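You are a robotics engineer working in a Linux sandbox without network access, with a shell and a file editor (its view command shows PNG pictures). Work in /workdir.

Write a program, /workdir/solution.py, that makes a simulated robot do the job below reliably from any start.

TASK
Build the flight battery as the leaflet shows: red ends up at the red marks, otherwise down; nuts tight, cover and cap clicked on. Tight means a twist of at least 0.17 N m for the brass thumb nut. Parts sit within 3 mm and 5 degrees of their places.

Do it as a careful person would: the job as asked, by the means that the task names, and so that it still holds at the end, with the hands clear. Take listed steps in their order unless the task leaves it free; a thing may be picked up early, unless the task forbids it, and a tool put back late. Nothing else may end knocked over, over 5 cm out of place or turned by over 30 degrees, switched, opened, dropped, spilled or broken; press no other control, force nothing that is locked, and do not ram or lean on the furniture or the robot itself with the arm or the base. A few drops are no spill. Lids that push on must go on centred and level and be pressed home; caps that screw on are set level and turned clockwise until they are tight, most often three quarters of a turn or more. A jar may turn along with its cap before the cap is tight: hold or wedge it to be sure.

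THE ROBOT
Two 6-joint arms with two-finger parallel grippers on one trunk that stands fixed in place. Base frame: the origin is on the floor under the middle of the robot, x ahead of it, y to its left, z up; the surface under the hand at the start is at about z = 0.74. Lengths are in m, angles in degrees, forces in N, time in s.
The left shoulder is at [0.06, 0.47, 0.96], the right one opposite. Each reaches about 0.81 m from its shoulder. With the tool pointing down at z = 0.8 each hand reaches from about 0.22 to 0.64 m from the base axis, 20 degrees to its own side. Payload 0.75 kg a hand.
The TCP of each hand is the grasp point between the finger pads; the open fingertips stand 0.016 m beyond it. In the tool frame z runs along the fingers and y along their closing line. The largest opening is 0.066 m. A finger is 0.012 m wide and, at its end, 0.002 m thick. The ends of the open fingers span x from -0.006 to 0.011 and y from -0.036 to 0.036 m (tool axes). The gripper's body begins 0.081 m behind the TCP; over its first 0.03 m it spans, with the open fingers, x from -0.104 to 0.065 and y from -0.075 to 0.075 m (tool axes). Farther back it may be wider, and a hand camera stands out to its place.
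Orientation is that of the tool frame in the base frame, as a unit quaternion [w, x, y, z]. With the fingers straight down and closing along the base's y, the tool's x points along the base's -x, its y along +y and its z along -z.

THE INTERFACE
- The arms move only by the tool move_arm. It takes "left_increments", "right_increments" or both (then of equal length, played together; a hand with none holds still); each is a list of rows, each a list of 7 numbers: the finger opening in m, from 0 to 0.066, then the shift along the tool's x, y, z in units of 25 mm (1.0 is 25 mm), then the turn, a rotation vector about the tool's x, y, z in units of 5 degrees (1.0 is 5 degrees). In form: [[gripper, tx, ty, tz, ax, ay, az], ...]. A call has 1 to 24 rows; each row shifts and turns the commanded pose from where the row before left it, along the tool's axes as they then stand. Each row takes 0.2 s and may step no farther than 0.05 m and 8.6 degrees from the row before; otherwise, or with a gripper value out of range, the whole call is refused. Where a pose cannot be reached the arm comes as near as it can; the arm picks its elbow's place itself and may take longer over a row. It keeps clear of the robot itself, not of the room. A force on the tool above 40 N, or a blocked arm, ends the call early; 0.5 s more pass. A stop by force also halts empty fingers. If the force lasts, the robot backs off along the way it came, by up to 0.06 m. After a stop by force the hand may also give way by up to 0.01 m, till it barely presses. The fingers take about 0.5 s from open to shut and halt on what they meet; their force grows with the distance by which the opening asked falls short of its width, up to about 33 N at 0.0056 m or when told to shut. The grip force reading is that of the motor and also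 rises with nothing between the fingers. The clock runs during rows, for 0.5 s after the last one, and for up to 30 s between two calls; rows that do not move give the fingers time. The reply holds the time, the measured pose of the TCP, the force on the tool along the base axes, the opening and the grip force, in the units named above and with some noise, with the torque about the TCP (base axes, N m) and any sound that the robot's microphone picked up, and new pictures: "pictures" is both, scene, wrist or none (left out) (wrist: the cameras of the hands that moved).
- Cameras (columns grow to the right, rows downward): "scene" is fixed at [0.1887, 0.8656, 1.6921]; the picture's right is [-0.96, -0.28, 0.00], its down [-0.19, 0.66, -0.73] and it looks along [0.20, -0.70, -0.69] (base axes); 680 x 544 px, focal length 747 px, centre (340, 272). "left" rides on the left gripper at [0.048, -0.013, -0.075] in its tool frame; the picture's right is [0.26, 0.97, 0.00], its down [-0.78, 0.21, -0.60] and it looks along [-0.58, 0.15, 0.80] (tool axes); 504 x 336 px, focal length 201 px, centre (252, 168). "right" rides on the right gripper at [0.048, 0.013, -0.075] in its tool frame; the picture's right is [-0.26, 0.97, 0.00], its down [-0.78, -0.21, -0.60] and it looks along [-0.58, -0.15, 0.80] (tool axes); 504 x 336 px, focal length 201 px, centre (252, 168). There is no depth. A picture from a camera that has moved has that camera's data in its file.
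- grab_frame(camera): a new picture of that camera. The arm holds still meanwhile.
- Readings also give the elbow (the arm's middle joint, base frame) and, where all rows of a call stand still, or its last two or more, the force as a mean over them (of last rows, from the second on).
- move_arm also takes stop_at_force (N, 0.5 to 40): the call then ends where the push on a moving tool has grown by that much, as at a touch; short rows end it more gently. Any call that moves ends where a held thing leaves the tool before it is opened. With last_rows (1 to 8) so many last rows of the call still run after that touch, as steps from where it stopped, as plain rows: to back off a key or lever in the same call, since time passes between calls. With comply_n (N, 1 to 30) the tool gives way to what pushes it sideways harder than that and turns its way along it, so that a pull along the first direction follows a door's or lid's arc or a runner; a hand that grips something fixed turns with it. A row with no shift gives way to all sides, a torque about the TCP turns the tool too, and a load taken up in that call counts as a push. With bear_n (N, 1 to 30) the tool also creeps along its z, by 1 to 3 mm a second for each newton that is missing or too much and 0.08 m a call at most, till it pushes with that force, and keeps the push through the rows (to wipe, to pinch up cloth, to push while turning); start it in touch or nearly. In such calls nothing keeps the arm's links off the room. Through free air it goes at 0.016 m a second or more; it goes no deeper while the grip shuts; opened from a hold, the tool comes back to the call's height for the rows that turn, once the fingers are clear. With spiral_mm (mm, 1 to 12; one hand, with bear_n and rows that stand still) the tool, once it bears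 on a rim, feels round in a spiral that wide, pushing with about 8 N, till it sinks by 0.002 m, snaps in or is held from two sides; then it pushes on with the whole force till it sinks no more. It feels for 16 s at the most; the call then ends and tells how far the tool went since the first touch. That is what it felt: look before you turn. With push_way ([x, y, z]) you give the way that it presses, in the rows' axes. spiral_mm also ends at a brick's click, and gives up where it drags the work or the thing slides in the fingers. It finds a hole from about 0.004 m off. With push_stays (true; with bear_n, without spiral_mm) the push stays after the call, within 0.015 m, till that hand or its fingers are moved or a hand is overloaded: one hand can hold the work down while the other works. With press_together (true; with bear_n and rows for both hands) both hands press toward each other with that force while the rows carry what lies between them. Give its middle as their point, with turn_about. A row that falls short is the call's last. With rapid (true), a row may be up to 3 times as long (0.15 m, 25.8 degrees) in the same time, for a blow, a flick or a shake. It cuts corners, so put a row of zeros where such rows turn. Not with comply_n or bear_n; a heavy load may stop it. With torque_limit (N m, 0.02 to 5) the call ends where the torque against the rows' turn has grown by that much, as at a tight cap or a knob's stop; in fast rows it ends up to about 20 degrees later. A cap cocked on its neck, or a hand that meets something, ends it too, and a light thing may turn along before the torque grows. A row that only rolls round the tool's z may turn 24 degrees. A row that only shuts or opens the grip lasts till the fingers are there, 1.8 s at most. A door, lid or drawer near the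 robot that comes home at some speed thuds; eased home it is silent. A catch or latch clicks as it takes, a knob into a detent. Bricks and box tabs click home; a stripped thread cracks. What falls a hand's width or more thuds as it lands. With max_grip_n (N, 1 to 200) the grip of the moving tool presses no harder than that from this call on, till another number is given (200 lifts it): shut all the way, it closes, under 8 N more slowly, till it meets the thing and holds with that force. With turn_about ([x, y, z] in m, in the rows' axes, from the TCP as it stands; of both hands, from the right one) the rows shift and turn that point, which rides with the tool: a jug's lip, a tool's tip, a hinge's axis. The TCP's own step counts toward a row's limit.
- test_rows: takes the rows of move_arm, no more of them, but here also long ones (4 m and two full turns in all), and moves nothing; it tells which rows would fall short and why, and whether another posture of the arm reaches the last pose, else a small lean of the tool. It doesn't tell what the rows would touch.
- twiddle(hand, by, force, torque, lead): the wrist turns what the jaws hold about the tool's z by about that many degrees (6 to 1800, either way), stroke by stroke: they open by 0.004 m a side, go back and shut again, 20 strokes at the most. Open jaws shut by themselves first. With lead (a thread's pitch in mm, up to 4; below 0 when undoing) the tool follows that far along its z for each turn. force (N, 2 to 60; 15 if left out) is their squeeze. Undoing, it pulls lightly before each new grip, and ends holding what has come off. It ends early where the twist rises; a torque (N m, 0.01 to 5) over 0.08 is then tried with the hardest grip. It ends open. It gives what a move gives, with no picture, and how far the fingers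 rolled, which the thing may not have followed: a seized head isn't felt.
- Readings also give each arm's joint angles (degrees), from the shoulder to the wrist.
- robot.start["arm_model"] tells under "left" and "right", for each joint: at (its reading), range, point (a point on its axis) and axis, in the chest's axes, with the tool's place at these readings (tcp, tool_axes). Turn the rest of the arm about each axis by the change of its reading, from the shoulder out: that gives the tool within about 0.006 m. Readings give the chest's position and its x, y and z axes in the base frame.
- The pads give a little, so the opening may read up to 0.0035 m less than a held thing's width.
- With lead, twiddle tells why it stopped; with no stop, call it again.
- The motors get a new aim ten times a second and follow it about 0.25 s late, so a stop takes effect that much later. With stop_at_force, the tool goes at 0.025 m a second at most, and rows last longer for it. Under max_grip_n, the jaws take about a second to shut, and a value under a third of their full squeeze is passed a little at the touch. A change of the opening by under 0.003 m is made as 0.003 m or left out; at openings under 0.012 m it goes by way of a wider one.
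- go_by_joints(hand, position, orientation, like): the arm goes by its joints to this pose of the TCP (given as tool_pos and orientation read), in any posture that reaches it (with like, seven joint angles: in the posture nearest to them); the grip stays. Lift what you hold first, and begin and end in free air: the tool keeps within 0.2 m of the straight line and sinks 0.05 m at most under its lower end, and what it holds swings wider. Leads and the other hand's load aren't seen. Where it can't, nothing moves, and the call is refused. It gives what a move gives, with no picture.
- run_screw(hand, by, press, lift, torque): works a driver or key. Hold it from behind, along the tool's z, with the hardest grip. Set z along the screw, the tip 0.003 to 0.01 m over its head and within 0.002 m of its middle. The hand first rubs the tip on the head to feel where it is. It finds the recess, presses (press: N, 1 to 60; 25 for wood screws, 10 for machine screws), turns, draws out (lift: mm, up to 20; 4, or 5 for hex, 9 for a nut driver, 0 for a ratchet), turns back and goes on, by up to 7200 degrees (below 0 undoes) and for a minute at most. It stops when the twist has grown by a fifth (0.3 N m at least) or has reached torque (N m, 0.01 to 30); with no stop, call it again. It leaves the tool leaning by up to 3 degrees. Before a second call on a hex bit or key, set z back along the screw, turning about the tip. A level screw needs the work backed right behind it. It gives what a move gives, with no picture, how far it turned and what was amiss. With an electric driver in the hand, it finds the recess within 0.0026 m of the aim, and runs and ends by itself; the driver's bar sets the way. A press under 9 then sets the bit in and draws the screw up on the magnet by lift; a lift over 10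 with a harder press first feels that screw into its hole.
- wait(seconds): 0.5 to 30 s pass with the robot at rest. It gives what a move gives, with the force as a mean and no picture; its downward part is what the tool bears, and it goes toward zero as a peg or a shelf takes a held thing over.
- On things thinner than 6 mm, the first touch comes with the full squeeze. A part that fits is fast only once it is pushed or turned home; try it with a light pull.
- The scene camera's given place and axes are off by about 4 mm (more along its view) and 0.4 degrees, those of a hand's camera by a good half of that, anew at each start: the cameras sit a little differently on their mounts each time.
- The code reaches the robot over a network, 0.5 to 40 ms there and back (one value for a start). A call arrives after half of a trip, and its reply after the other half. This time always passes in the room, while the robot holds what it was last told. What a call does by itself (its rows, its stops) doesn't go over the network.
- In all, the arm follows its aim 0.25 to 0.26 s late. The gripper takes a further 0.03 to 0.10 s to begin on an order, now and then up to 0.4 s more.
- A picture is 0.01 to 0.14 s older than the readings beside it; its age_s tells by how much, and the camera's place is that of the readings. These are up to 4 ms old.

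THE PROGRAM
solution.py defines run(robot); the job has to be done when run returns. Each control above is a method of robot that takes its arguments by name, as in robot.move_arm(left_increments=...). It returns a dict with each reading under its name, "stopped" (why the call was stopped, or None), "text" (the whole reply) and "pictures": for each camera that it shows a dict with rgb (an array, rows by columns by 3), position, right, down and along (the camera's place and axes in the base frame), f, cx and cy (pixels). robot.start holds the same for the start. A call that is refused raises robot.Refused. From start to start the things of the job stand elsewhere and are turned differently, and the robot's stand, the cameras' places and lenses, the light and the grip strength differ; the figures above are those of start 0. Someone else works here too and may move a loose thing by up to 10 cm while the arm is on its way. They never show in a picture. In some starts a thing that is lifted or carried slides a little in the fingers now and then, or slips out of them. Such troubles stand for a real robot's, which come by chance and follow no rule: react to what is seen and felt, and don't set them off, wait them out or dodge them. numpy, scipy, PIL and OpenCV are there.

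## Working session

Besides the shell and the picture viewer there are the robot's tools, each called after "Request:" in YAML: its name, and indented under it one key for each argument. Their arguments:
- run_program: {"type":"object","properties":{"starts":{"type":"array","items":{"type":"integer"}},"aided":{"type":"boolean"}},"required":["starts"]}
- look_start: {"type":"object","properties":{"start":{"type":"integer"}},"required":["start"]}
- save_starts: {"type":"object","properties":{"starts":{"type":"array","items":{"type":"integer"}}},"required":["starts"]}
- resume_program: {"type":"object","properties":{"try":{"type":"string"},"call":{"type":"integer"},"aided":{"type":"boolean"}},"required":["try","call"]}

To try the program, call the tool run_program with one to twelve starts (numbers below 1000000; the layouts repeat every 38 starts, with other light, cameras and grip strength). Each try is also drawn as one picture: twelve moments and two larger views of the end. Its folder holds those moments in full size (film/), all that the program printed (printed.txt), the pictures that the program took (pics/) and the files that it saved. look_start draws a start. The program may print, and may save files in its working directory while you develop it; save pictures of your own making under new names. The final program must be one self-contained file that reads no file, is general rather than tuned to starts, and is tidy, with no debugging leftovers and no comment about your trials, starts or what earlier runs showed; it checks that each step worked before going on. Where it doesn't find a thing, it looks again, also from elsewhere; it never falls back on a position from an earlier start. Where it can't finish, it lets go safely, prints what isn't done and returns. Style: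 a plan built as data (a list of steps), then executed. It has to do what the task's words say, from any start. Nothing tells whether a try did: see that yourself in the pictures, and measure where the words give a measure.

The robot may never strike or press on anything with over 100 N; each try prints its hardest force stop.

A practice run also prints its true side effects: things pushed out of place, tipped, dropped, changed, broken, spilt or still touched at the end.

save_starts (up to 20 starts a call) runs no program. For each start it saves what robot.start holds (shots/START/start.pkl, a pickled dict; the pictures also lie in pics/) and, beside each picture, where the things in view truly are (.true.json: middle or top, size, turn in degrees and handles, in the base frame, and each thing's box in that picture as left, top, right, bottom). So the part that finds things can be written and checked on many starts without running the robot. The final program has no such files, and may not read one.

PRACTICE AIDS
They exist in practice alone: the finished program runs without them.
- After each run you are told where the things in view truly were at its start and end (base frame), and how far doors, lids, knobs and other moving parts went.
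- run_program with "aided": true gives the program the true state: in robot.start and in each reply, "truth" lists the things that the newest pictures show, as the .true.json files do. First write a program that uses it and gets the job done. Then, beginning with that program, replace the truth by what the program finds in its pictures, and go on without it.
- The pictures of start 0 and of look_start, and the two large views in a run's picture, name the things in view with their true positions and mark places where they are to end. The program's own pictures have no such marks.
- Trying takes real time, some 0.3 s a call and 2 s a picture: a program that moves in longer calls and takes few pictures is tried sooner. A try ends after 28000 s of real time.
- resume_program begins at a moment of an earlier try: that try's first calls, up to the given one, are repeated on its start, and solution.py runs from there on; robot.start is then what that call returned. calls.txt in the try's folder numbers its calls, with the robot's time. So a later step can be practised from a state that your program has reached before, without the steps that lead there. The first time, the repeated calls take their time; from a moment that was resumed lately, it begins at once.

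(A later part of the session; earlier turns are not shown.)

View /workdir/v/m.png

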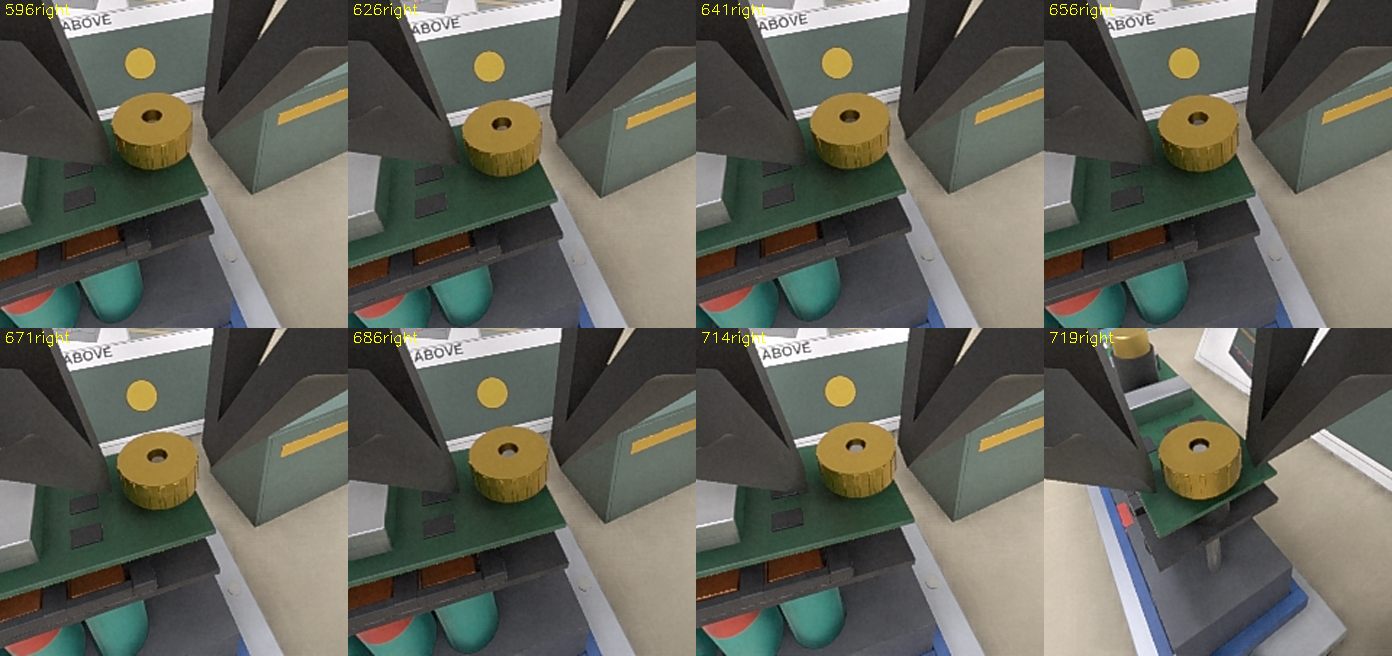

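```bash
cd /workdir && ls && wc -l src/*.py && cat src/a_geo.py src/b_parts.py
```

```text
__pycache__
build.sh
dev_head.py
ex.py
jobs.py
lib
pics
runs
shots
solution.py
src
start0
t.py
t1.py
t10.py
t11.py
t12.py
t2.py
t3.py
t4.py
t5.py
t6.py
t7.py
t8.py
t9.py
tools_m.py
v
  227 src/a_geo.py
   88 src/b_parts.py
  242 src/c_view.py
  114 src/d_arm.py
  170 src/e_world.py
  180 src/f_motion.py
  152 src/g_look.py
  180 src/h_hand.py
   96 src/i_jobs.py
 1449 total
import collections
import contextlib
import copy
import functools
import itertools

import cv2
import numpy as np
from scipy.spatial import ConvexHull
from scipy.spatial.transform import Rotation

rad, deg, norm = np.radians, np.degrees, np.linalg.norm
X, Y, Z = np.eye(3)
TABLE = 740.0


# ---------------------------------------------------------------- poses (mm)

def turn(vector):
    return Rotation.from_rotvec(vector).as_matrix()


def turn_of(matrix):
    return Rotation.from_matrix(matrix).as_rotvec()


def about(axis, angle):
    """Rotation about coordinate axis 0, 1 or 2 by an angle in radians."""
    c, s = np.cos(angle), np.sin(angle)
    i, j = (axis + 1) % 3, (axis + 2) % 3
    R = np.eye(3)
    R[i, i], R[i, j], R[j, i], R[j, j] = c, -s, s, c
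    return R


def pose(position=(0, 0, 0), rotation=np.eye(3)):
    T = np.eye(4)
    T[:3, :3], T[:3, 3] = rotation, position
    return T


def flat(x, y, z=0.0, yaw=0.0):
    return pose((x, y, z), about(2, rad(yaw)))


def inverse(T):
    return pose(-T[:3, :3].T @ T[:3, 3], T[:3, :3].T)


def apply(T, points):
    return np.asarray(points) @ T[:3, :3].T + T[:3, 3]


def nudged(T, twist):
    """T shifted by twist[:3] and turned about its own origin by twist[3:]."""
    return pose(T[:3, 3] + twist[:3], turn(twist[3:]) @ T[:3, :3])


def twist_between(A, B):
    return np.r_[B[:3, 3] - A[:3, 3], turn_of(B[:3, :3] @ A[:3, :3].T)]


def twist_at(point, axes=np.eye(3)):
    """Matrix that turns a twist about a point, given in these axes, into one about the origin."""
    return np.block([[axes, np.cross(np.eye(3), point) @ axes], [np.zeros((3, 3)), axes]])


def spread(shift, angle):
    """Standard deviations of a twist, from millimetres and degrees."""
    return np.r_[np.ones(3) * shift, rad(np.ones(3) * angle)]


def shifted(T, vector):
    return pose(T[:3, 3] + vector, T[:3, :3])


def yaw_of(T):
    return deg(np.arctan2(T[1, 0] - T[0, 1], T[0, 0] + T[1, 1]))


def tilt_of(T):
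    return deg(np.arccos(np.clip(T[2, 2], -1, 1)))


def unit(v):
    return v / np.maximum(norm(v, axis=-1, keepdims=True), 1e-9)


def wrapped(angle, period=360.0):
    return (angle + period / 2) % period - period / 2


# -------------------------------------------------------------------- solids

def line_samples(a, b, step=1.0):
    n = max(1, int(norm(b - a) / step))
    t = (np.arange(n) + 0.5)[:, None] / n
    return np.c_[a + t * (b - a), np.tile(unit(b - a), (n, 1))]


def ring_samples(x, y, z, r, step=1.0):
    a = np.linspace(0, 2 * np.pi, max(12, int(2 * np.pi * r / step)), endpoint=False)
    c, s, o = np.cos(a), np.sin(a), np.zeros_like(a)
    return np.c_[x + r * c, y + r * s, o + z, -s, c, o]


def thinned(points, step=3.0):
    return points[np.unique(np.floor(points / step), axis=0, return_index=True)[1]]


def through_tubes(eye, rays, tubes):
    """Where each ray enters and leaves each upright tube (x, y, r)."""
    off = eye[:2] - tubes[:, :2]
    a = np.maximum((rays[:, :2] ** 2).sum(1), 1e-12)[:, None]
    b = rays[:, :2] @ off.T
    disc = b * b - a * ((off ** 2).sum(1) - tubes[:, 2] ** 2)
    root = np.sqrt(np.maximum(disc, 0))
    return np.where(disc > 0, (-b - root) / a, np.inf), np.where(disc > 0, (-b + root) / a, -np.inf)


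class Solid:
    """A convex block or an upright rod, with upright holes through it."""

    def __init__(self, colour, planes, edges, span, tube=None, holes=(), traced=True, corners=None):
        self.colour, self.planes, self.span, self.traced = colour, np.array(planes, float), span, traced
        self.tube = None if tube is None else np.array([tube], float)
        self.holes = np.array(holes, float).reshape(-1, 3)
        rims = [ring_samples(x, y, z, r) for x, y, r in self.holes for z in span]
        self.edges = np.vstack(edges + rims)
        self.corners = thinned(self.edges[:, :3] if corners is None else corners)

    def outline(self, eye):
        """Points and tangents of all edges, with a rod's two limbs as seen from the eye."""
        if self.tube is None:
            return self.edges
        x, y, r = self.tube[0]
        far = np.hypot(eye[0] - x, eye[1] - y)
        if far <= r:
            return self.edges
        angles = np.arctan2(eye[1] - y, eye[0] - x) + np.array([1, -1]) * np.arccos(r / far)
        limbs = [line_samples(*(np.array([x + r * np.cos(a), y + r * np.sin(a), z]) for z in self.span))
                 for a in angles]
        return np.vstack([self.edges] + limbs)

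    def hit(self, eye, rays):
        """Distance along each ray to the solid, and whether it ends on the wall of a hole."""
        slope = rays @ self.planes[:, :3].T
        t = -(self.planes[:, :3] @ eye + self.planes[:, 3]) / np.where(slope == 0, 1e-12, slope)
        near = np.where(slope < 0, t, -np.inf).max(1)
        far = np.where(slope >= 0, t, np.inf).min(1)
        if self.tube is not None:
            t0, t1 = through_tubes(eye, rays, self.tube)
            near, far = np.maximum(near, t0[:, 0]), np.minimum(far, t1[:, 0])
        wall = np.zeros(len(rays), bool)
        if len(self.holes):
            t0, t1 = through_tubes(eye, rays, self.holes)
            inside = (t0 <= near[:, None]) & (near[:, None] < t1)
            wall = inside.any(1)
            near = np.where(wall, np.where(inside, t1, -np.inf).max(1), near)
        return np.where((near < far) & (near > 0), near, np.inf), wall

    def distance(self, points):
        """How far points lie outside the solid's faces (holes left out), negative inside."""
        d = points @ self.planes[:, :3].T + self.planes[:, 3]
        if self.tube is not None:
            d = np.c_[d, norm(points[:, :2] - self.tube[0, :2], axis=1) - self.tube[0, 2]]
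        return d.max(1)


def block(colour, half_x, half_y, z0, z1, x=0.0, y=0.0, **more):
    lo, hi = np.array([x - half_x, y - half_y, z0]), np.array([x + half_x, y + half_y, z1])
    planes = np.vstack([np.c_[np.eye(3), -hi], np.c_[-np.eye(3), lo]])
    corners = [np.where(k, hi, lo) for k in itertools.product((0, 1), repeat=3)]
    edges = [line_samples(a, b) for a, b in itertools.combinations(corners, 2) if (a != b).sum() == 1]
    return Solid(colour, planes, edges, (z0, z1), **more)


def rod(colour, r, z0, z1, x=0.0, y=0.0, bore=0.0, **more):
    edges = [ring_samples(x, y, z, r) for z in (z0, z1)]
    return Solid(colour, [(0, 0, 1, -z1), (0, 0, -1, z0)], edges, (z0, z1), (x, y, r),
                 [(x, y, bore)] if bore else (), **more)


def hull(colour, corners, lines=()):
    corners = np.array(corners, float)
    shell = ConvexHull(corners)
    pairs = lines or {tuple(sorted(p)) for s in shell.simplices for p in itertools.combinations(s, 2)}
    edges = [line_samples(corners[a], corners[b], 1.0 if lines else 6.0) for a, b in pairs]
    return Solid(colour, np.unique(shell.equations.round(6), axis=0), edges,
                 (corners[:, 2].min(), corners[:, 2].max()), traced=bool(lines),
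                 corners=np.vstack([line_samples(a, b, 4.0)[:, :3] for a, b in itertools.combinations(corners, 2)]
                                   + [corners]))


class Shape:
    def __init__(self, *solids):
        self.solids = solids
        self.points = np.vstack([s.corners for s in solids])
        self.boxes = np.array([(s.corners.min(0), s.corners.max(0)) for s in solids])
        self.middle = (self.points.min(0) + self.points.max(0)) / 2
        self.radius = norm(self.points - self.middle, axis=1).max() + 1

    def distance(self, points, enough):
        points = points[((points > self.boxes[:, 0].min(0) - enough) & (points < self.boxes[:, 1].max(0) + enough)).all(1)]
        if not len(points):
            return enough
        near = ((self.boxes[:, 0] < points.max(0) + enough) & (self.boxes[:, 1] > points.min(0) - enough)).all(1)
        return min([enough] + [self.solids[k].distance(points).min() for k in np.flatnonzero(near)])


class Body:
    def __init__(self, kind, shape, T):
        self.kind, self.shape, self.T = kind, shape, T


def clearance(body, others, enough=15.0):
    """Room between a body and the others, as far as it is less than enough."""
    middle = apply(body.T, body.shape.middle)
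    for other in others:
        if norm(apply(other.T, other.shape.middle) - middle) < body.shape.radius + other.shape.radius + enough:
            for a, b in ((body, other), (other, body)):
                enough = b.shape.distance(apply(inverse(b.T) @ a.T, a.shape.points), max(enough, 0)) if enough > 0 else enough
    return enough


def lowest(body):
    return (body.shape.points @ body.T[2, :3]).min() + body.T[2, 3]


# --------------------------------------------------------------------- parts
# Each part has its origin under its middle, x ahead and y to the left as it lies in the pack.

BEIGE = np.array([160.0, 145, 110])
SLATE, STEEL, BLUE, RED = (70, 70, 72), (150, 150, 148), (30, 65, 130), (200, 55, 40)
TEAL, BLACK, GREEN, OLIVE = (55, 140, 110), (42, 41, 39), (30, 90, 45), (85, 105, 82)
ORANGE, COPPER, BRASS, YELLOW = (200, 85, 30), (150, 80, 35), (140, 100, 25), (195, 155, 25)
WHITE = (200, 195, 180)

COLUMNS = (-37.5, -12.5, 12.5, 37.5)
HOLES = [(x, y) for y in COLUMNS for x in (12.5, -12.5)]
MARKED = [(-12.5, 37.5), (-12.5, -12.5), (12.5, 12.5), (12.5, -37.5)]
STUDS = (-63.0, 63.0)
SLOTS = [(x, y) for y in (-75, -25, 25, 75) for x in (-25, 25)]
NEST_FLOOR, BLOCK_TOP, STUD_TOP = 7.8, 34.0, 105.0


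def rack_shape(slots):
    return Shape(block(WHITE, 47, 97, 0, 18, traced=False), block(WHITE, 47, 97, 18, 22),
                 *[rod(TEAL, 10.25, 6, 75.5, x, y) for x, y in slots])


SHAPES = {
    "base": Shape(
        block(SLATE, 29, 81, 0, BLOCK_TOP, holes=[(x, y, 11.05) for x, y in HOLES]),
        block(BLACK, 25, 50, 7, 7.8, traced=False),
        *[rod(COPPER, 7.5, 7, 8, x, y, traced=False) for x, y in HOLES],
        *[block(RED, 2.8, 8, 26.5, BLOCK_TOP + 0.25, np.sign(x) * 26.5, y) for x, y in MARKED],
        *[rod((110, 100, 85), 2.87, 30, 89, 0, y) for y in STUDS],
        *[rod((170, 170, 165), 2.9, 89, STUD_TOP, 0, y, traced=False) for y in STUDS],
        block(BLUE, 35.6, 87.65, -1.45, 7.6), block(STEEL, 44, 104, -NEST_FLOOR, -1.45, traced=False)),
    "rack": rack_shape([]),
    "cell": Shape(rod(TEAL, 10.25, 0.3, 69.7)),
    "cell, red up": Shape(rod(TEAL, 10.25, 0.3, 57.8), rod(RED, 10.3, 57.8, 69), rod(STEEL, 4.5, 60, 70)),
    "cell, red down": Shape(rod(TEAL, 10.25, 12.2, 69.7), rod(RED, 10.3, 1, 12.2),
                            rod(STEEL, 9, 60, 70, traced=False)),
    "frame": Shape(
        block(BLACK, 24.45, 74, 0, 2.9, holes=[(x, y, 5) for x, y in HOLES] + [(0, y, 3.4) for y in STUDS]),
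        *[rod(BLACK, 8, 1, 17, 0, y, bore=3.4) for y in STUDS],
        *[block(BLACK, 24.45, 3.25, 1, 7.5, 0, y) for y in (-50, -25, 0, 25, 50)],
        *[block(BLACK, 1.35, 50, 1, 7.5, x, 0) for x in (-23.1, 23.1)]),
    "link": Shape(block(COPPER, 20.5, 8, 0, 2.9), block(ORANGE, 10.9, 5.9, 1, 13)),
    "board": Shape(
        block(GREEN, 22, 74, 0, 1.5, holes=[(0, y, 3.4) for y in STUDS]),
        *[block((55, 70, 55), 15.7, 5.8, 1, 11, 0, y, traced=False) for y in (-19, 19)],
        *[block(STEEL, 15.7, 5.8, 11, 11.1, 0, y) for y in (-19, 19)],
        *[block((58, 58, 58), 2.9, 4.4, 1, 2.8, x, y) for x in (-12, 0, 12) for y in (-37.6, 37.6)],
        rod(BLACK, 9, 1, 25.5), rod((165, 125, 40), 7.5, 20, 33)),
    "nut": Shape(rod(BRASS, 12.5, 3.5, 14, bore=3.3), rod(BRASS, 8, 0, 4, bore=3.3, traced=False)),
    "cover": Shape(block(OLIVE, 29, 81, 0, 79, holes=[(0, 0, 11.5)]),
                   block((230, 165, 35), 0.2, 70.1, 58, 66.5, -29.1)),
    "cap": Shape(rod(YELLOW, 12.25, 0, 14)),
    "leaflet": Shape(hull(WHITE, [(x, y, z) for y in (-255, 255)
                                  for x, z in ((122, -6), (272, 262), (330, 262), (330, -6))])),
}

GLEAMING = ("nut", "cap")
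WEIGHTS = {"cell": 0.7, "cover": 1.0}

# What a part is found by: its hue (degrees), saturation and brightness (the table has 160), the height
# of that colour over the table, its area (mm2), the gaps that it may have, and the yaws to try.
Look = collections.namedtuple("Look", "hue saturation brightness height area gap yaws")
LOOKS = {
    "base": Look((195, 245), (0.3, 1), (25, 255), 10, (300, 9000), 30, (0,)),
    "rack": Look((130, 190), (0.25, 1), (40, 255), 42, (2000, 22000), 50, range(-90, 90, 9)),
    "cover": Look((62, 165), (0.08, 0.42), (30, 190), 45, (5000, 40000), 10, range(-42, 43, 7)),
    "board": Look((95, 165), (0.35, 1), (25, 170), 2, (1500, 8000), 16, range(-88, 90, 8)),
    "frame": Look((0, 360), (0, 0.4), (5, 82), 6, (2500, 11000), 4, range(-88, 90, 8)),
    "link": Look((5, 31), (0.55, 1), (60, 255), 6, (200, 1400), 4, range(-90, 90, 12)),
    "nut": Look((33, 58), (0.55, 1), (50, 255), 8, (200, 1400), 4, (0,)),
    "cap": Look((33, 58), (0.55, 1), (50, 255), 8, (200, 1400), 4, (0,)),
}


@functools.lru_cache(maxsize=32)
def hand_shape(opening):
    """The gripper in tool axes."""
    blade = np.array([(10, 0.1, 16.1), (-1.9, 0, 16.3), (7.9, 2.1, 16), (-1.5, 2.1, 16),
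                      (20.9, 5.2, -40), (-21.8, 5.55, -40), (19.45, 26.5, -40), (-18, 26, -40)])
    root = np.array([(x, y, z) for y in (5.5, 27)
                     for x, z in ((20.9, -38), (29, -46), (29, -55), (21, -81), (-21, -81), (-25, -52), (-21, -38))])
    fingers = [hull(BLACK, (corners + (0, opening / 2, 0)) * (1, side, 1), lines)
               for side in (1, -1) for corners, lines in ((blade, [(0, 1), (1, 5), (2, 6)]), (root, ()))]
    bulk = [block(BLACK, 32, 75, -112, -81, traced=False), block(BLACK, 32, 40, -200, -112, traced=False),
            block(BLACK, 36, 26, -165, -90, -68, traced=False), block(BLACK, 16, 30, -112, -77, 49, traced=False)]
    return Shape(*fingers, *bulk)
```

```bash
cd /workdir && cat src/c_view.py src/d_arm.py
```

```text
# ------------------------------------------------------------------ pictures

RANDOM = np.random.default_rng(0)
EDGE_NOISE = 0.9


def cast(bodies, eye, rays):
    """Depth, expected colour and index of the body that each ray meets first (-1: none)."""
    depth = np.full(len(rays), np.inf)
    colour = np.tile(BEIGE, (len(rays), 1))
    owner = np.full(len(rays), -1)
    for k, body in enumerate(bodies):
        to = apply(body.T, body.shape.middle) - eye
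        rows = np.flatnonzero(to @ to - np.maximum(rays @ to, 0) ** 2 < body.shape.radius ** 2)
        if not len(rows):
            continue
        start, ways = apply(inverse(body.T), eye), rays[rows] @ body.T[:3, :3]
        for solid in body.shape.solids:
            t, wall = solid.hit(start, ways)
            first = np.flatnonzero(t < depth[rows])
            top = start[2] + t[first] * ways[first, 2] > solid.span[1] - 1e-3
            shade = np.where(wall[first], 0.35, np.where(top, 1.0, 0.7))
            depth[rows[first]], owner[rows[first]] = t[first], k
            colour[rows[first]] = shade[:, None] * solid.colour
    return depth, colour, owner


class Edges:
    """Points on model edges that a picture should show, with the colour step across each."""

    def __init__(self, **columns):
        self.__dict__.update(columns)

    def __len__(self):
        return len(self.point)

    def __getitem__(self, rows):
        return Edges(**{name: column[rows] for name, column in self.__dict__.items()})


class View:
    """A picture, with the pose T of its camera (x right, y down, z ahead)."""

    def __init__(self, picture):
        self.rgb = np.array(picture["rgb"], np.float32)
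        self.f, self.centre = picture["f"], np.array([picture["cx"], picture["cy"]]) - 0.5
        axes = Rotation.from_matrix(np.c_[picture["right"], picture["down"], picture["along"]])
        self.T = pose(1000 * np.array(picture["position"]), axes.as_matrix())
        self.size = np.array(self.rgb.shape[1::-1])
        self.slopes = {}

    @property
    def eye(self):
        return self.T[:3, 3]

    def project(self, points):
        local = (points - self.eye) @ self.T[:3, :3]
        return np.where(local[..., 2:] > 5, local[..., :2] / np.maximum(local[..., 2:], 5), 99) * self.f + self.centre

    def rays(self, pixels):
        return unit(np.c_[(pixels - self.centre) / self.f, np.ones(len(pixels))] @ self.T[:3, :3].T)

    def inside(self, pixels, margin=3):
        return ((pixels >= margin) & (pixels <= self.size - 1 - margin)).all(-1)

    def on_level(self, pixels, z):
        rays = self.rays(pixels)
        return self.eye + rays * ((z - self.eye[2]) / np.minimum(rays[:, 2:], -0.02))

    def sample(self, pixels, image=None, mode=cv2.INTER_LINEAR):
        where = np.ascontiguousarray(pixels, np.float32).reshape(len(pixels), -1, 2)
        found = cv2.remap(self.rgb if image is None else image, where, None, mode, borderMode=cv2.BORDER_REPLICATE)
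        return found.reshape(pixels.shape[:-1] + (-1,))

    def silhouette(self, bodies):
        """Mask of the pixels that these bodies cover."""
        mask = np.zeros(self.rgb.shape[:2], np.uint8)
        for body in bodies:
            for solid in body.shape.solids:
                points = apply(body.T, solid.corners)
                pixels = self.project(points[(points - self.eye) @ self.T[:3, 2] > 6])
                if len(pixels) > 2:
                    cv2.fillConvexPoly(mask, cv2.convexHull(np.clip(pixels, -3000, 3000).astype(np.int32)), 1)
        return mask

    def balance(self, bodies, gain):
        """Scales the colours so that the bare table is beige; the old gain serves if little of it shows."""
        grid = np.array([(x, y, TABLE) for x in range(300, 700, 12) for y in range(-380, 340, 12)], float)
        pixels = self.project(grid)
        pixels = pixels[self.inside(pixels)].astype(int)
        pixels = pixels[self.silhouette(bodies)[pixels[:, 1], pixels[:, 0]] == 0]
        colours = self.rgb[pixels[:, 1], pixels[:, 0]]
        if len(colours) > 40:
            gain = BEIGE / np.median(colours[colours.sum(1) > 0.7 * np.percentile(colours.sum(1), 80)], axis=0)
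        self.rgb *= gain
        return gain

    def flow(self, points):
        """How the pixels of points move with a twist about the origin of the base frame."""
        R = self.T[:3, :3]
        local = (points - self.eye) @ R
        g = self.f / local[:, 2, None, None] * (R.T[:2] - (local[:, :2] / local[:, 2:])[:, :, None] * R[:, 2])
        return np.concatenate([g, np.cross(points[:, None], g)], axis=2)

    def trace(self, body, others, spacing=2.0):
        """The edges of a body that are neither hidden nor crowded by other edges."""
        bodies = [body] + others
        eye = apply(inverse(body.T), self.eye)
        rows = np.vstack([s.outline(eye) for s in body.shape.solids if s.traced])
        point = apply(body.T, rows[:, :3])
        pixel = self.project(point)
        run = self.project(point + rows[:, 3:] @ body.T[:3, :3].T) - pixel
        length = norm(run, axis=1) * self.inside(pixel)
        edges = Edges(point=point, pixel=pixel, normal=unit(run)[:, ::-1] * (1, -1))
        edges = edges[np.diff(np.floor(np.cumsum(length) / spacing), prepend=0) > 0]
        way = edges.point - self.eye
        edges = edges[cast(bodies, self.eye, unit(way))[0] > norm(way, axis=1) - 0.7]
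        sides = np.array([-0.4, 0.4, -1.8, 1.8])[:, None, None] * edges.normal + edges.pixel
        _, colour, owner = cast(bodies, self.eye, self.rays(sides.reshape(-1, 2)))
        colour, owner = colour.reshape(4, len(edges), 3), owner.reshape(4, len(edges))
        edges.step = colour[3] - colour[2]
        edges.outward = (owner[2] == 0) * 1.0 - (owner[3] == 0)
        clean = (norm(colour[:2] - colour[2:], axis=2) < 0.5 * norm(edges.step, axis=1)).all(0)
        if body.kind in GLEAMING:
            edges.step -= np.outer(edges.step @ unit(BEIGE), unit(BEIGE))
        rough = np.array([False] + [b.kind == "hand" for b in others] + [False])
        return edges[clean & ~rough[owner].any(0) & (owner == 0).any(0) & (norm(edges.step, axis=1) > 12)]

    def response(self, edges, pixels, blur):
        """How well the picture shows each edge at the given pixels (edges by trials by 2), 0 to 1."""
        if blur not in self.slopes:
            soft = cv2.GaussianBlur(self.rgb, (0, 0), blur)
            self.slopes[blur] = [cv2.Sobel(soft, -1, *d, ksize=1, scale=0.5) for d in ((1, 0), (0, 1))]
        gx, gy = (np.einsum("nmc,nc->nm", self.sample(pixels, s), unit(edges.step)) for s in self.slopes[blur])
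        nx, ny = edges.normal.T[:, :, None]
        across = gx * nx + gy * ny - 0.7 * np.abs(gy * nx - gx * ny)
        expected = norm(edges.step, axis=1)[:, None] / (2.5 * np.hypot(blur, 1.0))
        return np.tanh(np.maximum(across, 0) / (0.6 * expected))

    def measure(self, edges, reach):
        """Offset of each edge in the picture along its normal (pixels), and the trust in it."""
        offsets = np.arange(-reach - 2, reach + 2.01, 0.5)
        along = edges.normal[:, ::-1] * (1, -1)
        spots = edges.pixel[:, None] + offsets[:, None] * edges.normal[:, None]
        profile = sum(self.sample(spots + k * along[:, None], mode=cv2.INTER_CUBIC) for k in (-0.7, 0, 0.7)) / 3
        slope, linear = (np.einsum("nkc,nc->nk", p[:, 2:] - p[:, :-2], unit(edges.step))
                         for p in (profile, np.maximum(profile, 0) ** 1.8))
        offsets = offsets[1:-1]
        peaks = (slope[:, 1:-1] >= slope[:, :-2]) & (slope[:, 1:-1] > slope[:, 2:])
        favour = np.exp(-0.5 * (offsets[1:-1] / reach) ** 2) * (np.abs(offsets[1:-1]) <= reach)
        best = (slope[:, 1:-1] * peaks * favour).argmax(1) + 1
        rows = np.arange(len(edges))
        height = slope[rows, best] * peaks[rows, best - 1]
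        linear = linear * (np.abs(offsets - offsets[best, None]) <= 2)
        lobe = np.maximum(linear - 0.4 * linear.max(1, keepdims=True), 0)
        offset = lobe @ offsets / np.maximum(lobe.sum(1), 1e-6)
        trust = np.clip(height / (0.08 * norm(edges.step, axis=1) + 3) - 0.5, 0, 1)
        return offset, trust * (np.abs(offsets[best]) <= reach)

    def search(self, body, others, S):
        """Tries poses of a body, spread by the covariance S. Gives the best score and that pose."""
        edges = self.trace(body, others, 3.0)
        if len(edges) < 10:
            return 0.0, body.T
        edges = edges[::1 + len(edges) // 150]
        root = np.linalg.cholesky(S)
        flow = self.flow(edges.point) @ twist_at(body.T[:3, 3]) @ root
        _, swing, ways = np.linalg.svd(np.einsum("nk,nkj->nj", edges.normal, flow) / len(edges) ** 0.5, False)
        best, limit = np.zeros((1, 6)), np.inf
        for blur in (5.0, 3.0, 1.7, 1.0):
            if blur > 1 and (swing[0] < blur / 1.5 or 4 * blur > np.ptp(edges.pixel, axis=0).max()):
                continue
            count = 1500 if limit > swing[0] > 2 * blur else 400
            jumps = RANDOM.normal(size=(count, 6)) * np.minimum(1.2, limit / np.maximum(swing, 1e-9)) @ ways
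            trials = np.vstack([best, best[np.arange(count) % len(best)] + jumps])
            pixels = edges.pixel[:, None] + (flow @ trials.T).transpose(0, 2, 1)
            score = self.response(edges, pixels, blur).mean(0) - 0.004 * (trials ** 2).sum(1)
            best, limit = trials[np.argsort(-score)[:5]], blur / 3
        return score.max(), nudged(body.T, root @ best[0])

    def refine(self, body, others, expected, S):
        """Moves a body onto its edges, held by a prior. Gives the share of them found and the new covariance."""
        prior = np.diag(np.r_[np.zeros(6), 0.2 ** -2])
        prior[:6, :6] = np.linalg.inv(S)
        for reach in (3.0, 2.0, 1.5):
            edges = self.trace(body, others)
            if len(edges) < 14:
                return None, S
            offset, trust = self.measure(edges, reach)
            flow = self.flow(edges.point) @ twist_at(body.T[:3, 3])
            J = np.c_[np.einsum("nk,nkj->nj", edges.normal, flow), edges.outward]
            pull, change = prior @ np.r_[twist_between(expected, body.T), 0], np.zeros(7)
            for width in (1.0, 0.5, 0.33, 0.33):
                weight = trust / (1 + ((offset - J @ change) / (width * reach)) ** 2) / EDGE_NOISE ** 2
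                H = J.T @ (weight[:, None] * J) + prior
                change = np.linalg.solve(H, J.T @ (weight * offset) - pull)
            body.T = nudged(body.T, change[:6])
        self.fitted = edges, offset - J @ change, trust
        return np.mean((trust > 0.3) & (np.abs(offset - J @ change) < 0.8)), np.linalg.inv(H)[:6, :6]

    def bare(self, body, others):
        """Share of a body that lies in the picture and is not hidden by the others."""
        points = apply(body.T, body.shape.points[::1 + len(body.shape.points) // 150])
        way = points - self.eye
        return np.mean(self.inside(self.project(points)) & (cast(others, self.eye, unit(way))[0] > norm(way, axis=1) - 3))

    def surface(self, body, others):
        """Seen and expected colours on a grid over what shows of a body, and those points in its axes."""
        pixels = self.project(apply(body.T, body.shape.points))
        low, high = np.clip([pixels.min(0), pixels.max(0)], 1, self.size - 2)
        pixels = np.stack(np.meshgrid(*np.linspace(low, high, 30).T), -1).reshape(-1, 2)
        rays = self.rays(pixels)
        depth, colour, owner = cast([body] + others, self.eye, rays)
        own = owner == 0
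        return self.sample(pixels)[own], colour[own], apply(inverse(body.T), self.eye + rays[own] * depth[own, None])

    def likeness(self, body, others):
        """Share of what shows of a body that has about its colour."""
        seen, expected, _ = self.surface(body, others)
        ratio = (norm(seen, axis=1) + 20) / (norm(expected, axis=1) + 20)
        alike = (norm(unit(seen + 15) - unit(expected + 15), axis=1) < 0.14) & (0.5 < ratio) & (ratio < 1.7 + 0.5 * (body.kind in GLEAMING))
        return alike.sum() / max(len(alike), 1)

    def blobs(self, look, others, bounds):
        """Middles of the patches of a part's colour, as they lie at its height within the bounds."""
        (x0, x1), (y0, y1) = bounds
        grid = np.stack(np.meshgrid(np.arange(x0, x1, 2.0), np.arange(y0, y1, 2.0), [TABLE + look.height]), -1)[:, :, 0]
        pixels = self.project(grid)
        hue, vivid, bright = self.sample(pixels, cv2.cvtColor(cv2.GaussianBlur(self.rgb, (0, 0), 0.7), cv2.COLOR_RGB2HSV),
                                         cv2.INTER_NEAREST).transpose(2, 0, 1)
        covered = cv2.dilate(self.silhouette(others), np.ones((5, 5), np.uint8))
        mask = (self.inside(pixels) & (unit(grid - self.eye)[..., 2] < -0.42)
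                & (self.sample(pixels, covered, cv2.INTER_NEAREST)[..., 0] == 0))
        for value, (low, high) in ((hue, look.hue), (vivid, look.saturation), (bright, look.brightness)):
            mask &= (low <= value) & (value <= high)
        mask = cv2.morphologyEx(mask.astype(np.uint8), cv2.MORPH_OPEN, np.ones((2, 2), np.uint8))
        count, labels = cv2.connectedComponents(cv2.dilate(mask, np.ones((1 + look.gap // 2,) * 2, np.uint8)))
        patches = sorted((grid[(labels == k) & (mask > 0)] for k in range(1, count)), key=len, reverse=True)
        return [np.mean(cv2.boxPoints(cv2.minAreaRect(p[:, :2].astype(np.float32))), axis=0)
                for p in patches if look.area[0] <= 4 * len(p) <= look.area[1]]


# ---------------------------------------------------------------------- arms

UPPER_ARM, FOREARM, HAND = np.array([59.5, 0, 300]), 300.0, 199.8
LOWEST, HIGHEST = rad([-170, -100, 19, -170, 8, -170]), rad([170, 68, 165, 170, 120, 170])
DOWN = np.diag([-1.0, 1, -1])


def leaning(azimuth, lean, roll=0.0):
    """Tool axes: fingers down, leaning out toward the azimuth, rolled about their own axis (degrees)."""
    return about(2, rad(azimuth)) @ about(1, -rad(lean)) @ DOWN @ about(2, rad(roll))


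class Linkage:
    """The joints of one arm: waist, shoulder, elbow, forearm roll, wrist pitch, wrist roll."""

    def __init__(self, shoulder):
        self.shoulder = np.array(shoulder, float)

    def chain(self, q):
        """Tool pose, joint axes and a point on each axis."""
        waist = about(2, q[0])
        fore = waist @ about(1, q[1] + q[2])
        rolled = fore @ about(2, q[3])
        tool = rolled @ about(1, q[4]) @ about(2, q[5])
        elbow = self.shoulder + waist @ about(1, q[1]) @ UPPER_ARM
        wrist = elbow + FOREARM * fore[:, 2]
        axes = np.array([Z, waist[:, 1], waist[:, 1], fore[:, 2], rolled[:, 1], tool[:, 2]])
        return pose(wrist + HAND * tool[:, 2], tool), axes, np.array([self.shoulder] * 2 + [elbow] + [wrist] * 3)

    def solve(self, T):
        """Joint angles for a tool pose; beyond its reach the arm is stretched toward it."""
        x, y, z = T[:3, 3] - HAND * T[:3, 2] - self.shoulder
        upper, offset = norm(UPPER_ARM), np.arctan2(UPPER_ARM[0], UPPER_ARM[2])
        bend = np.arccos(np.clip((x * x + y * y + z * z - upper ** 2 - FOREARM ** 2) / (2 * upper * FOREARM), -1, 1))
        waist = np.arctan2(y, x)
        lift = np.arctan2(np.hypot(x, y), z) - np.arctan2(FOREARM * np.sin(bend), upper + FOREARM * np.cos(bend))
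        M = (about(2, waist) @ about(1, lift + bend)).T @ T[:3, :3]
        return np.array([waist, lift - offset, bend + offset, np.arctan2(M[1, 2], M[0, 2]),
                         np.arccos(np.clip(M[2, 2], -1, 1)), np.arctan2(M[2, 1], -M[2, 0])])

    @staticmethod
    def spare(q):
        """Degrees left to the nearest joint limit."""
        return deg(min((q - LOWEST).min(), (HIGHEST - q).min()))


class Arm(Linkage):
    """An arm: its readings, its command, and the estimate of where its tool and camera truly are.

    Its errors are six joint offsets, a twist of the camera on its mount, and a small twist of the tool.
    """
    kind = "hand"
    DOUBT = np.r_[rad([1, 1.5, 2, 2, 3, 3]), spread(2.5, 0.3), spread(0.5, 0.15)]

    def __init__(self, side, start):
        self.side, self.sign = side, 1 if side == "left" else -1
        super().__init__((60, 470 * self.sign, 960))
        self.error, self.held, self.post, self.gain = np.zeros(18), None, None, np.ones(3)
        self.read(start)
        self.mount = inverse(self.chain(self.q)[0]) @ View(start["pictures"][side]).T
        self.aim, self.aim_known, self.asked = self.neutral(self.q)[0], False, 66.0

    def read(self, reply):
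        w, x, y, z = reply[self.side + "_orientation"]
        self.q = self.solve(pose(1000 * np.array(reply[self.side + "_tool_pos"]), Rotation.from_quat([x, y, z, w]).as_matrix()))
        self.opening = 1000 * reply[self.side + "_grip_width"]
        self.force = np.array(reply[self.side + "_force"])
        self.shape = hand_shape(round(2 * max(self.opening, 0)) / 2)
        self.correct(0.0)

    def neutral(self, q):
        """The command that holds the joints at q against their sag, and the play that friction leaves each."""
        T, axes, _ = self.chain(q)
        out, levers = norm((apply(T, (0, 0, -HAND)) - self.shoulder)[:2]), axes[3:5] @ np.cross(Z, T[:3, 2])
        load = 0.0 if self.held is None else WEIGHTS.get(self.held.kind.split(",")[0], 0.0)
        sag = rad([0, 0.0027 * out + 0.2 * load, 0.55 + 0.2 * load, *(0.28 + 0.3 * load) * levers, 0])
        return q - sag, rad([0.28, 0.0016 * out, 0.3, 0.12, 0.15, 0.4])

    def correct(self, change):
        self.error = self.error + change
        self.T = self.tool_at(self.q)

    def tool_at(self, q):
        return nudged(self.chain(q + self.error[:6])[0], self.error[12:])

    def joints_for(self, T):
        """The readings at which the tool truly stands at T."""
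        return self.solve(nudged(T, -self.error[12:])) - self.error[:6]

    def jacobian(self, point):
        """The twist about a point that each joint makes."""
        _, axes, pivots = self.chain(self.q + self.error[:6])
        return np.c_[np.cross(axes, point - pivots), axes].T

    @property
    def lens(self):
        return nudged(self.mount, self.error[6:12])

    @property
    def camera(self):
        return self.T @ self.lens

    def motion(self, size):
        """How the tool's pose depends on the unknowns, as a twist about the origin."""
        M = np.zeros((6, size))
        M[:, self.rows] = np.c_[self.jacobian(np.zeros(3)), np.zeros((6, 6)), twist_at(self.T[:3, 3])]
        return M

    def camera_motion(self, size):
        M = self.motion(size)
        M[:, self.rows][:, 6:12] = twist_at(self.camera[:3, 3], self.T[:3, :3])
        return M
```

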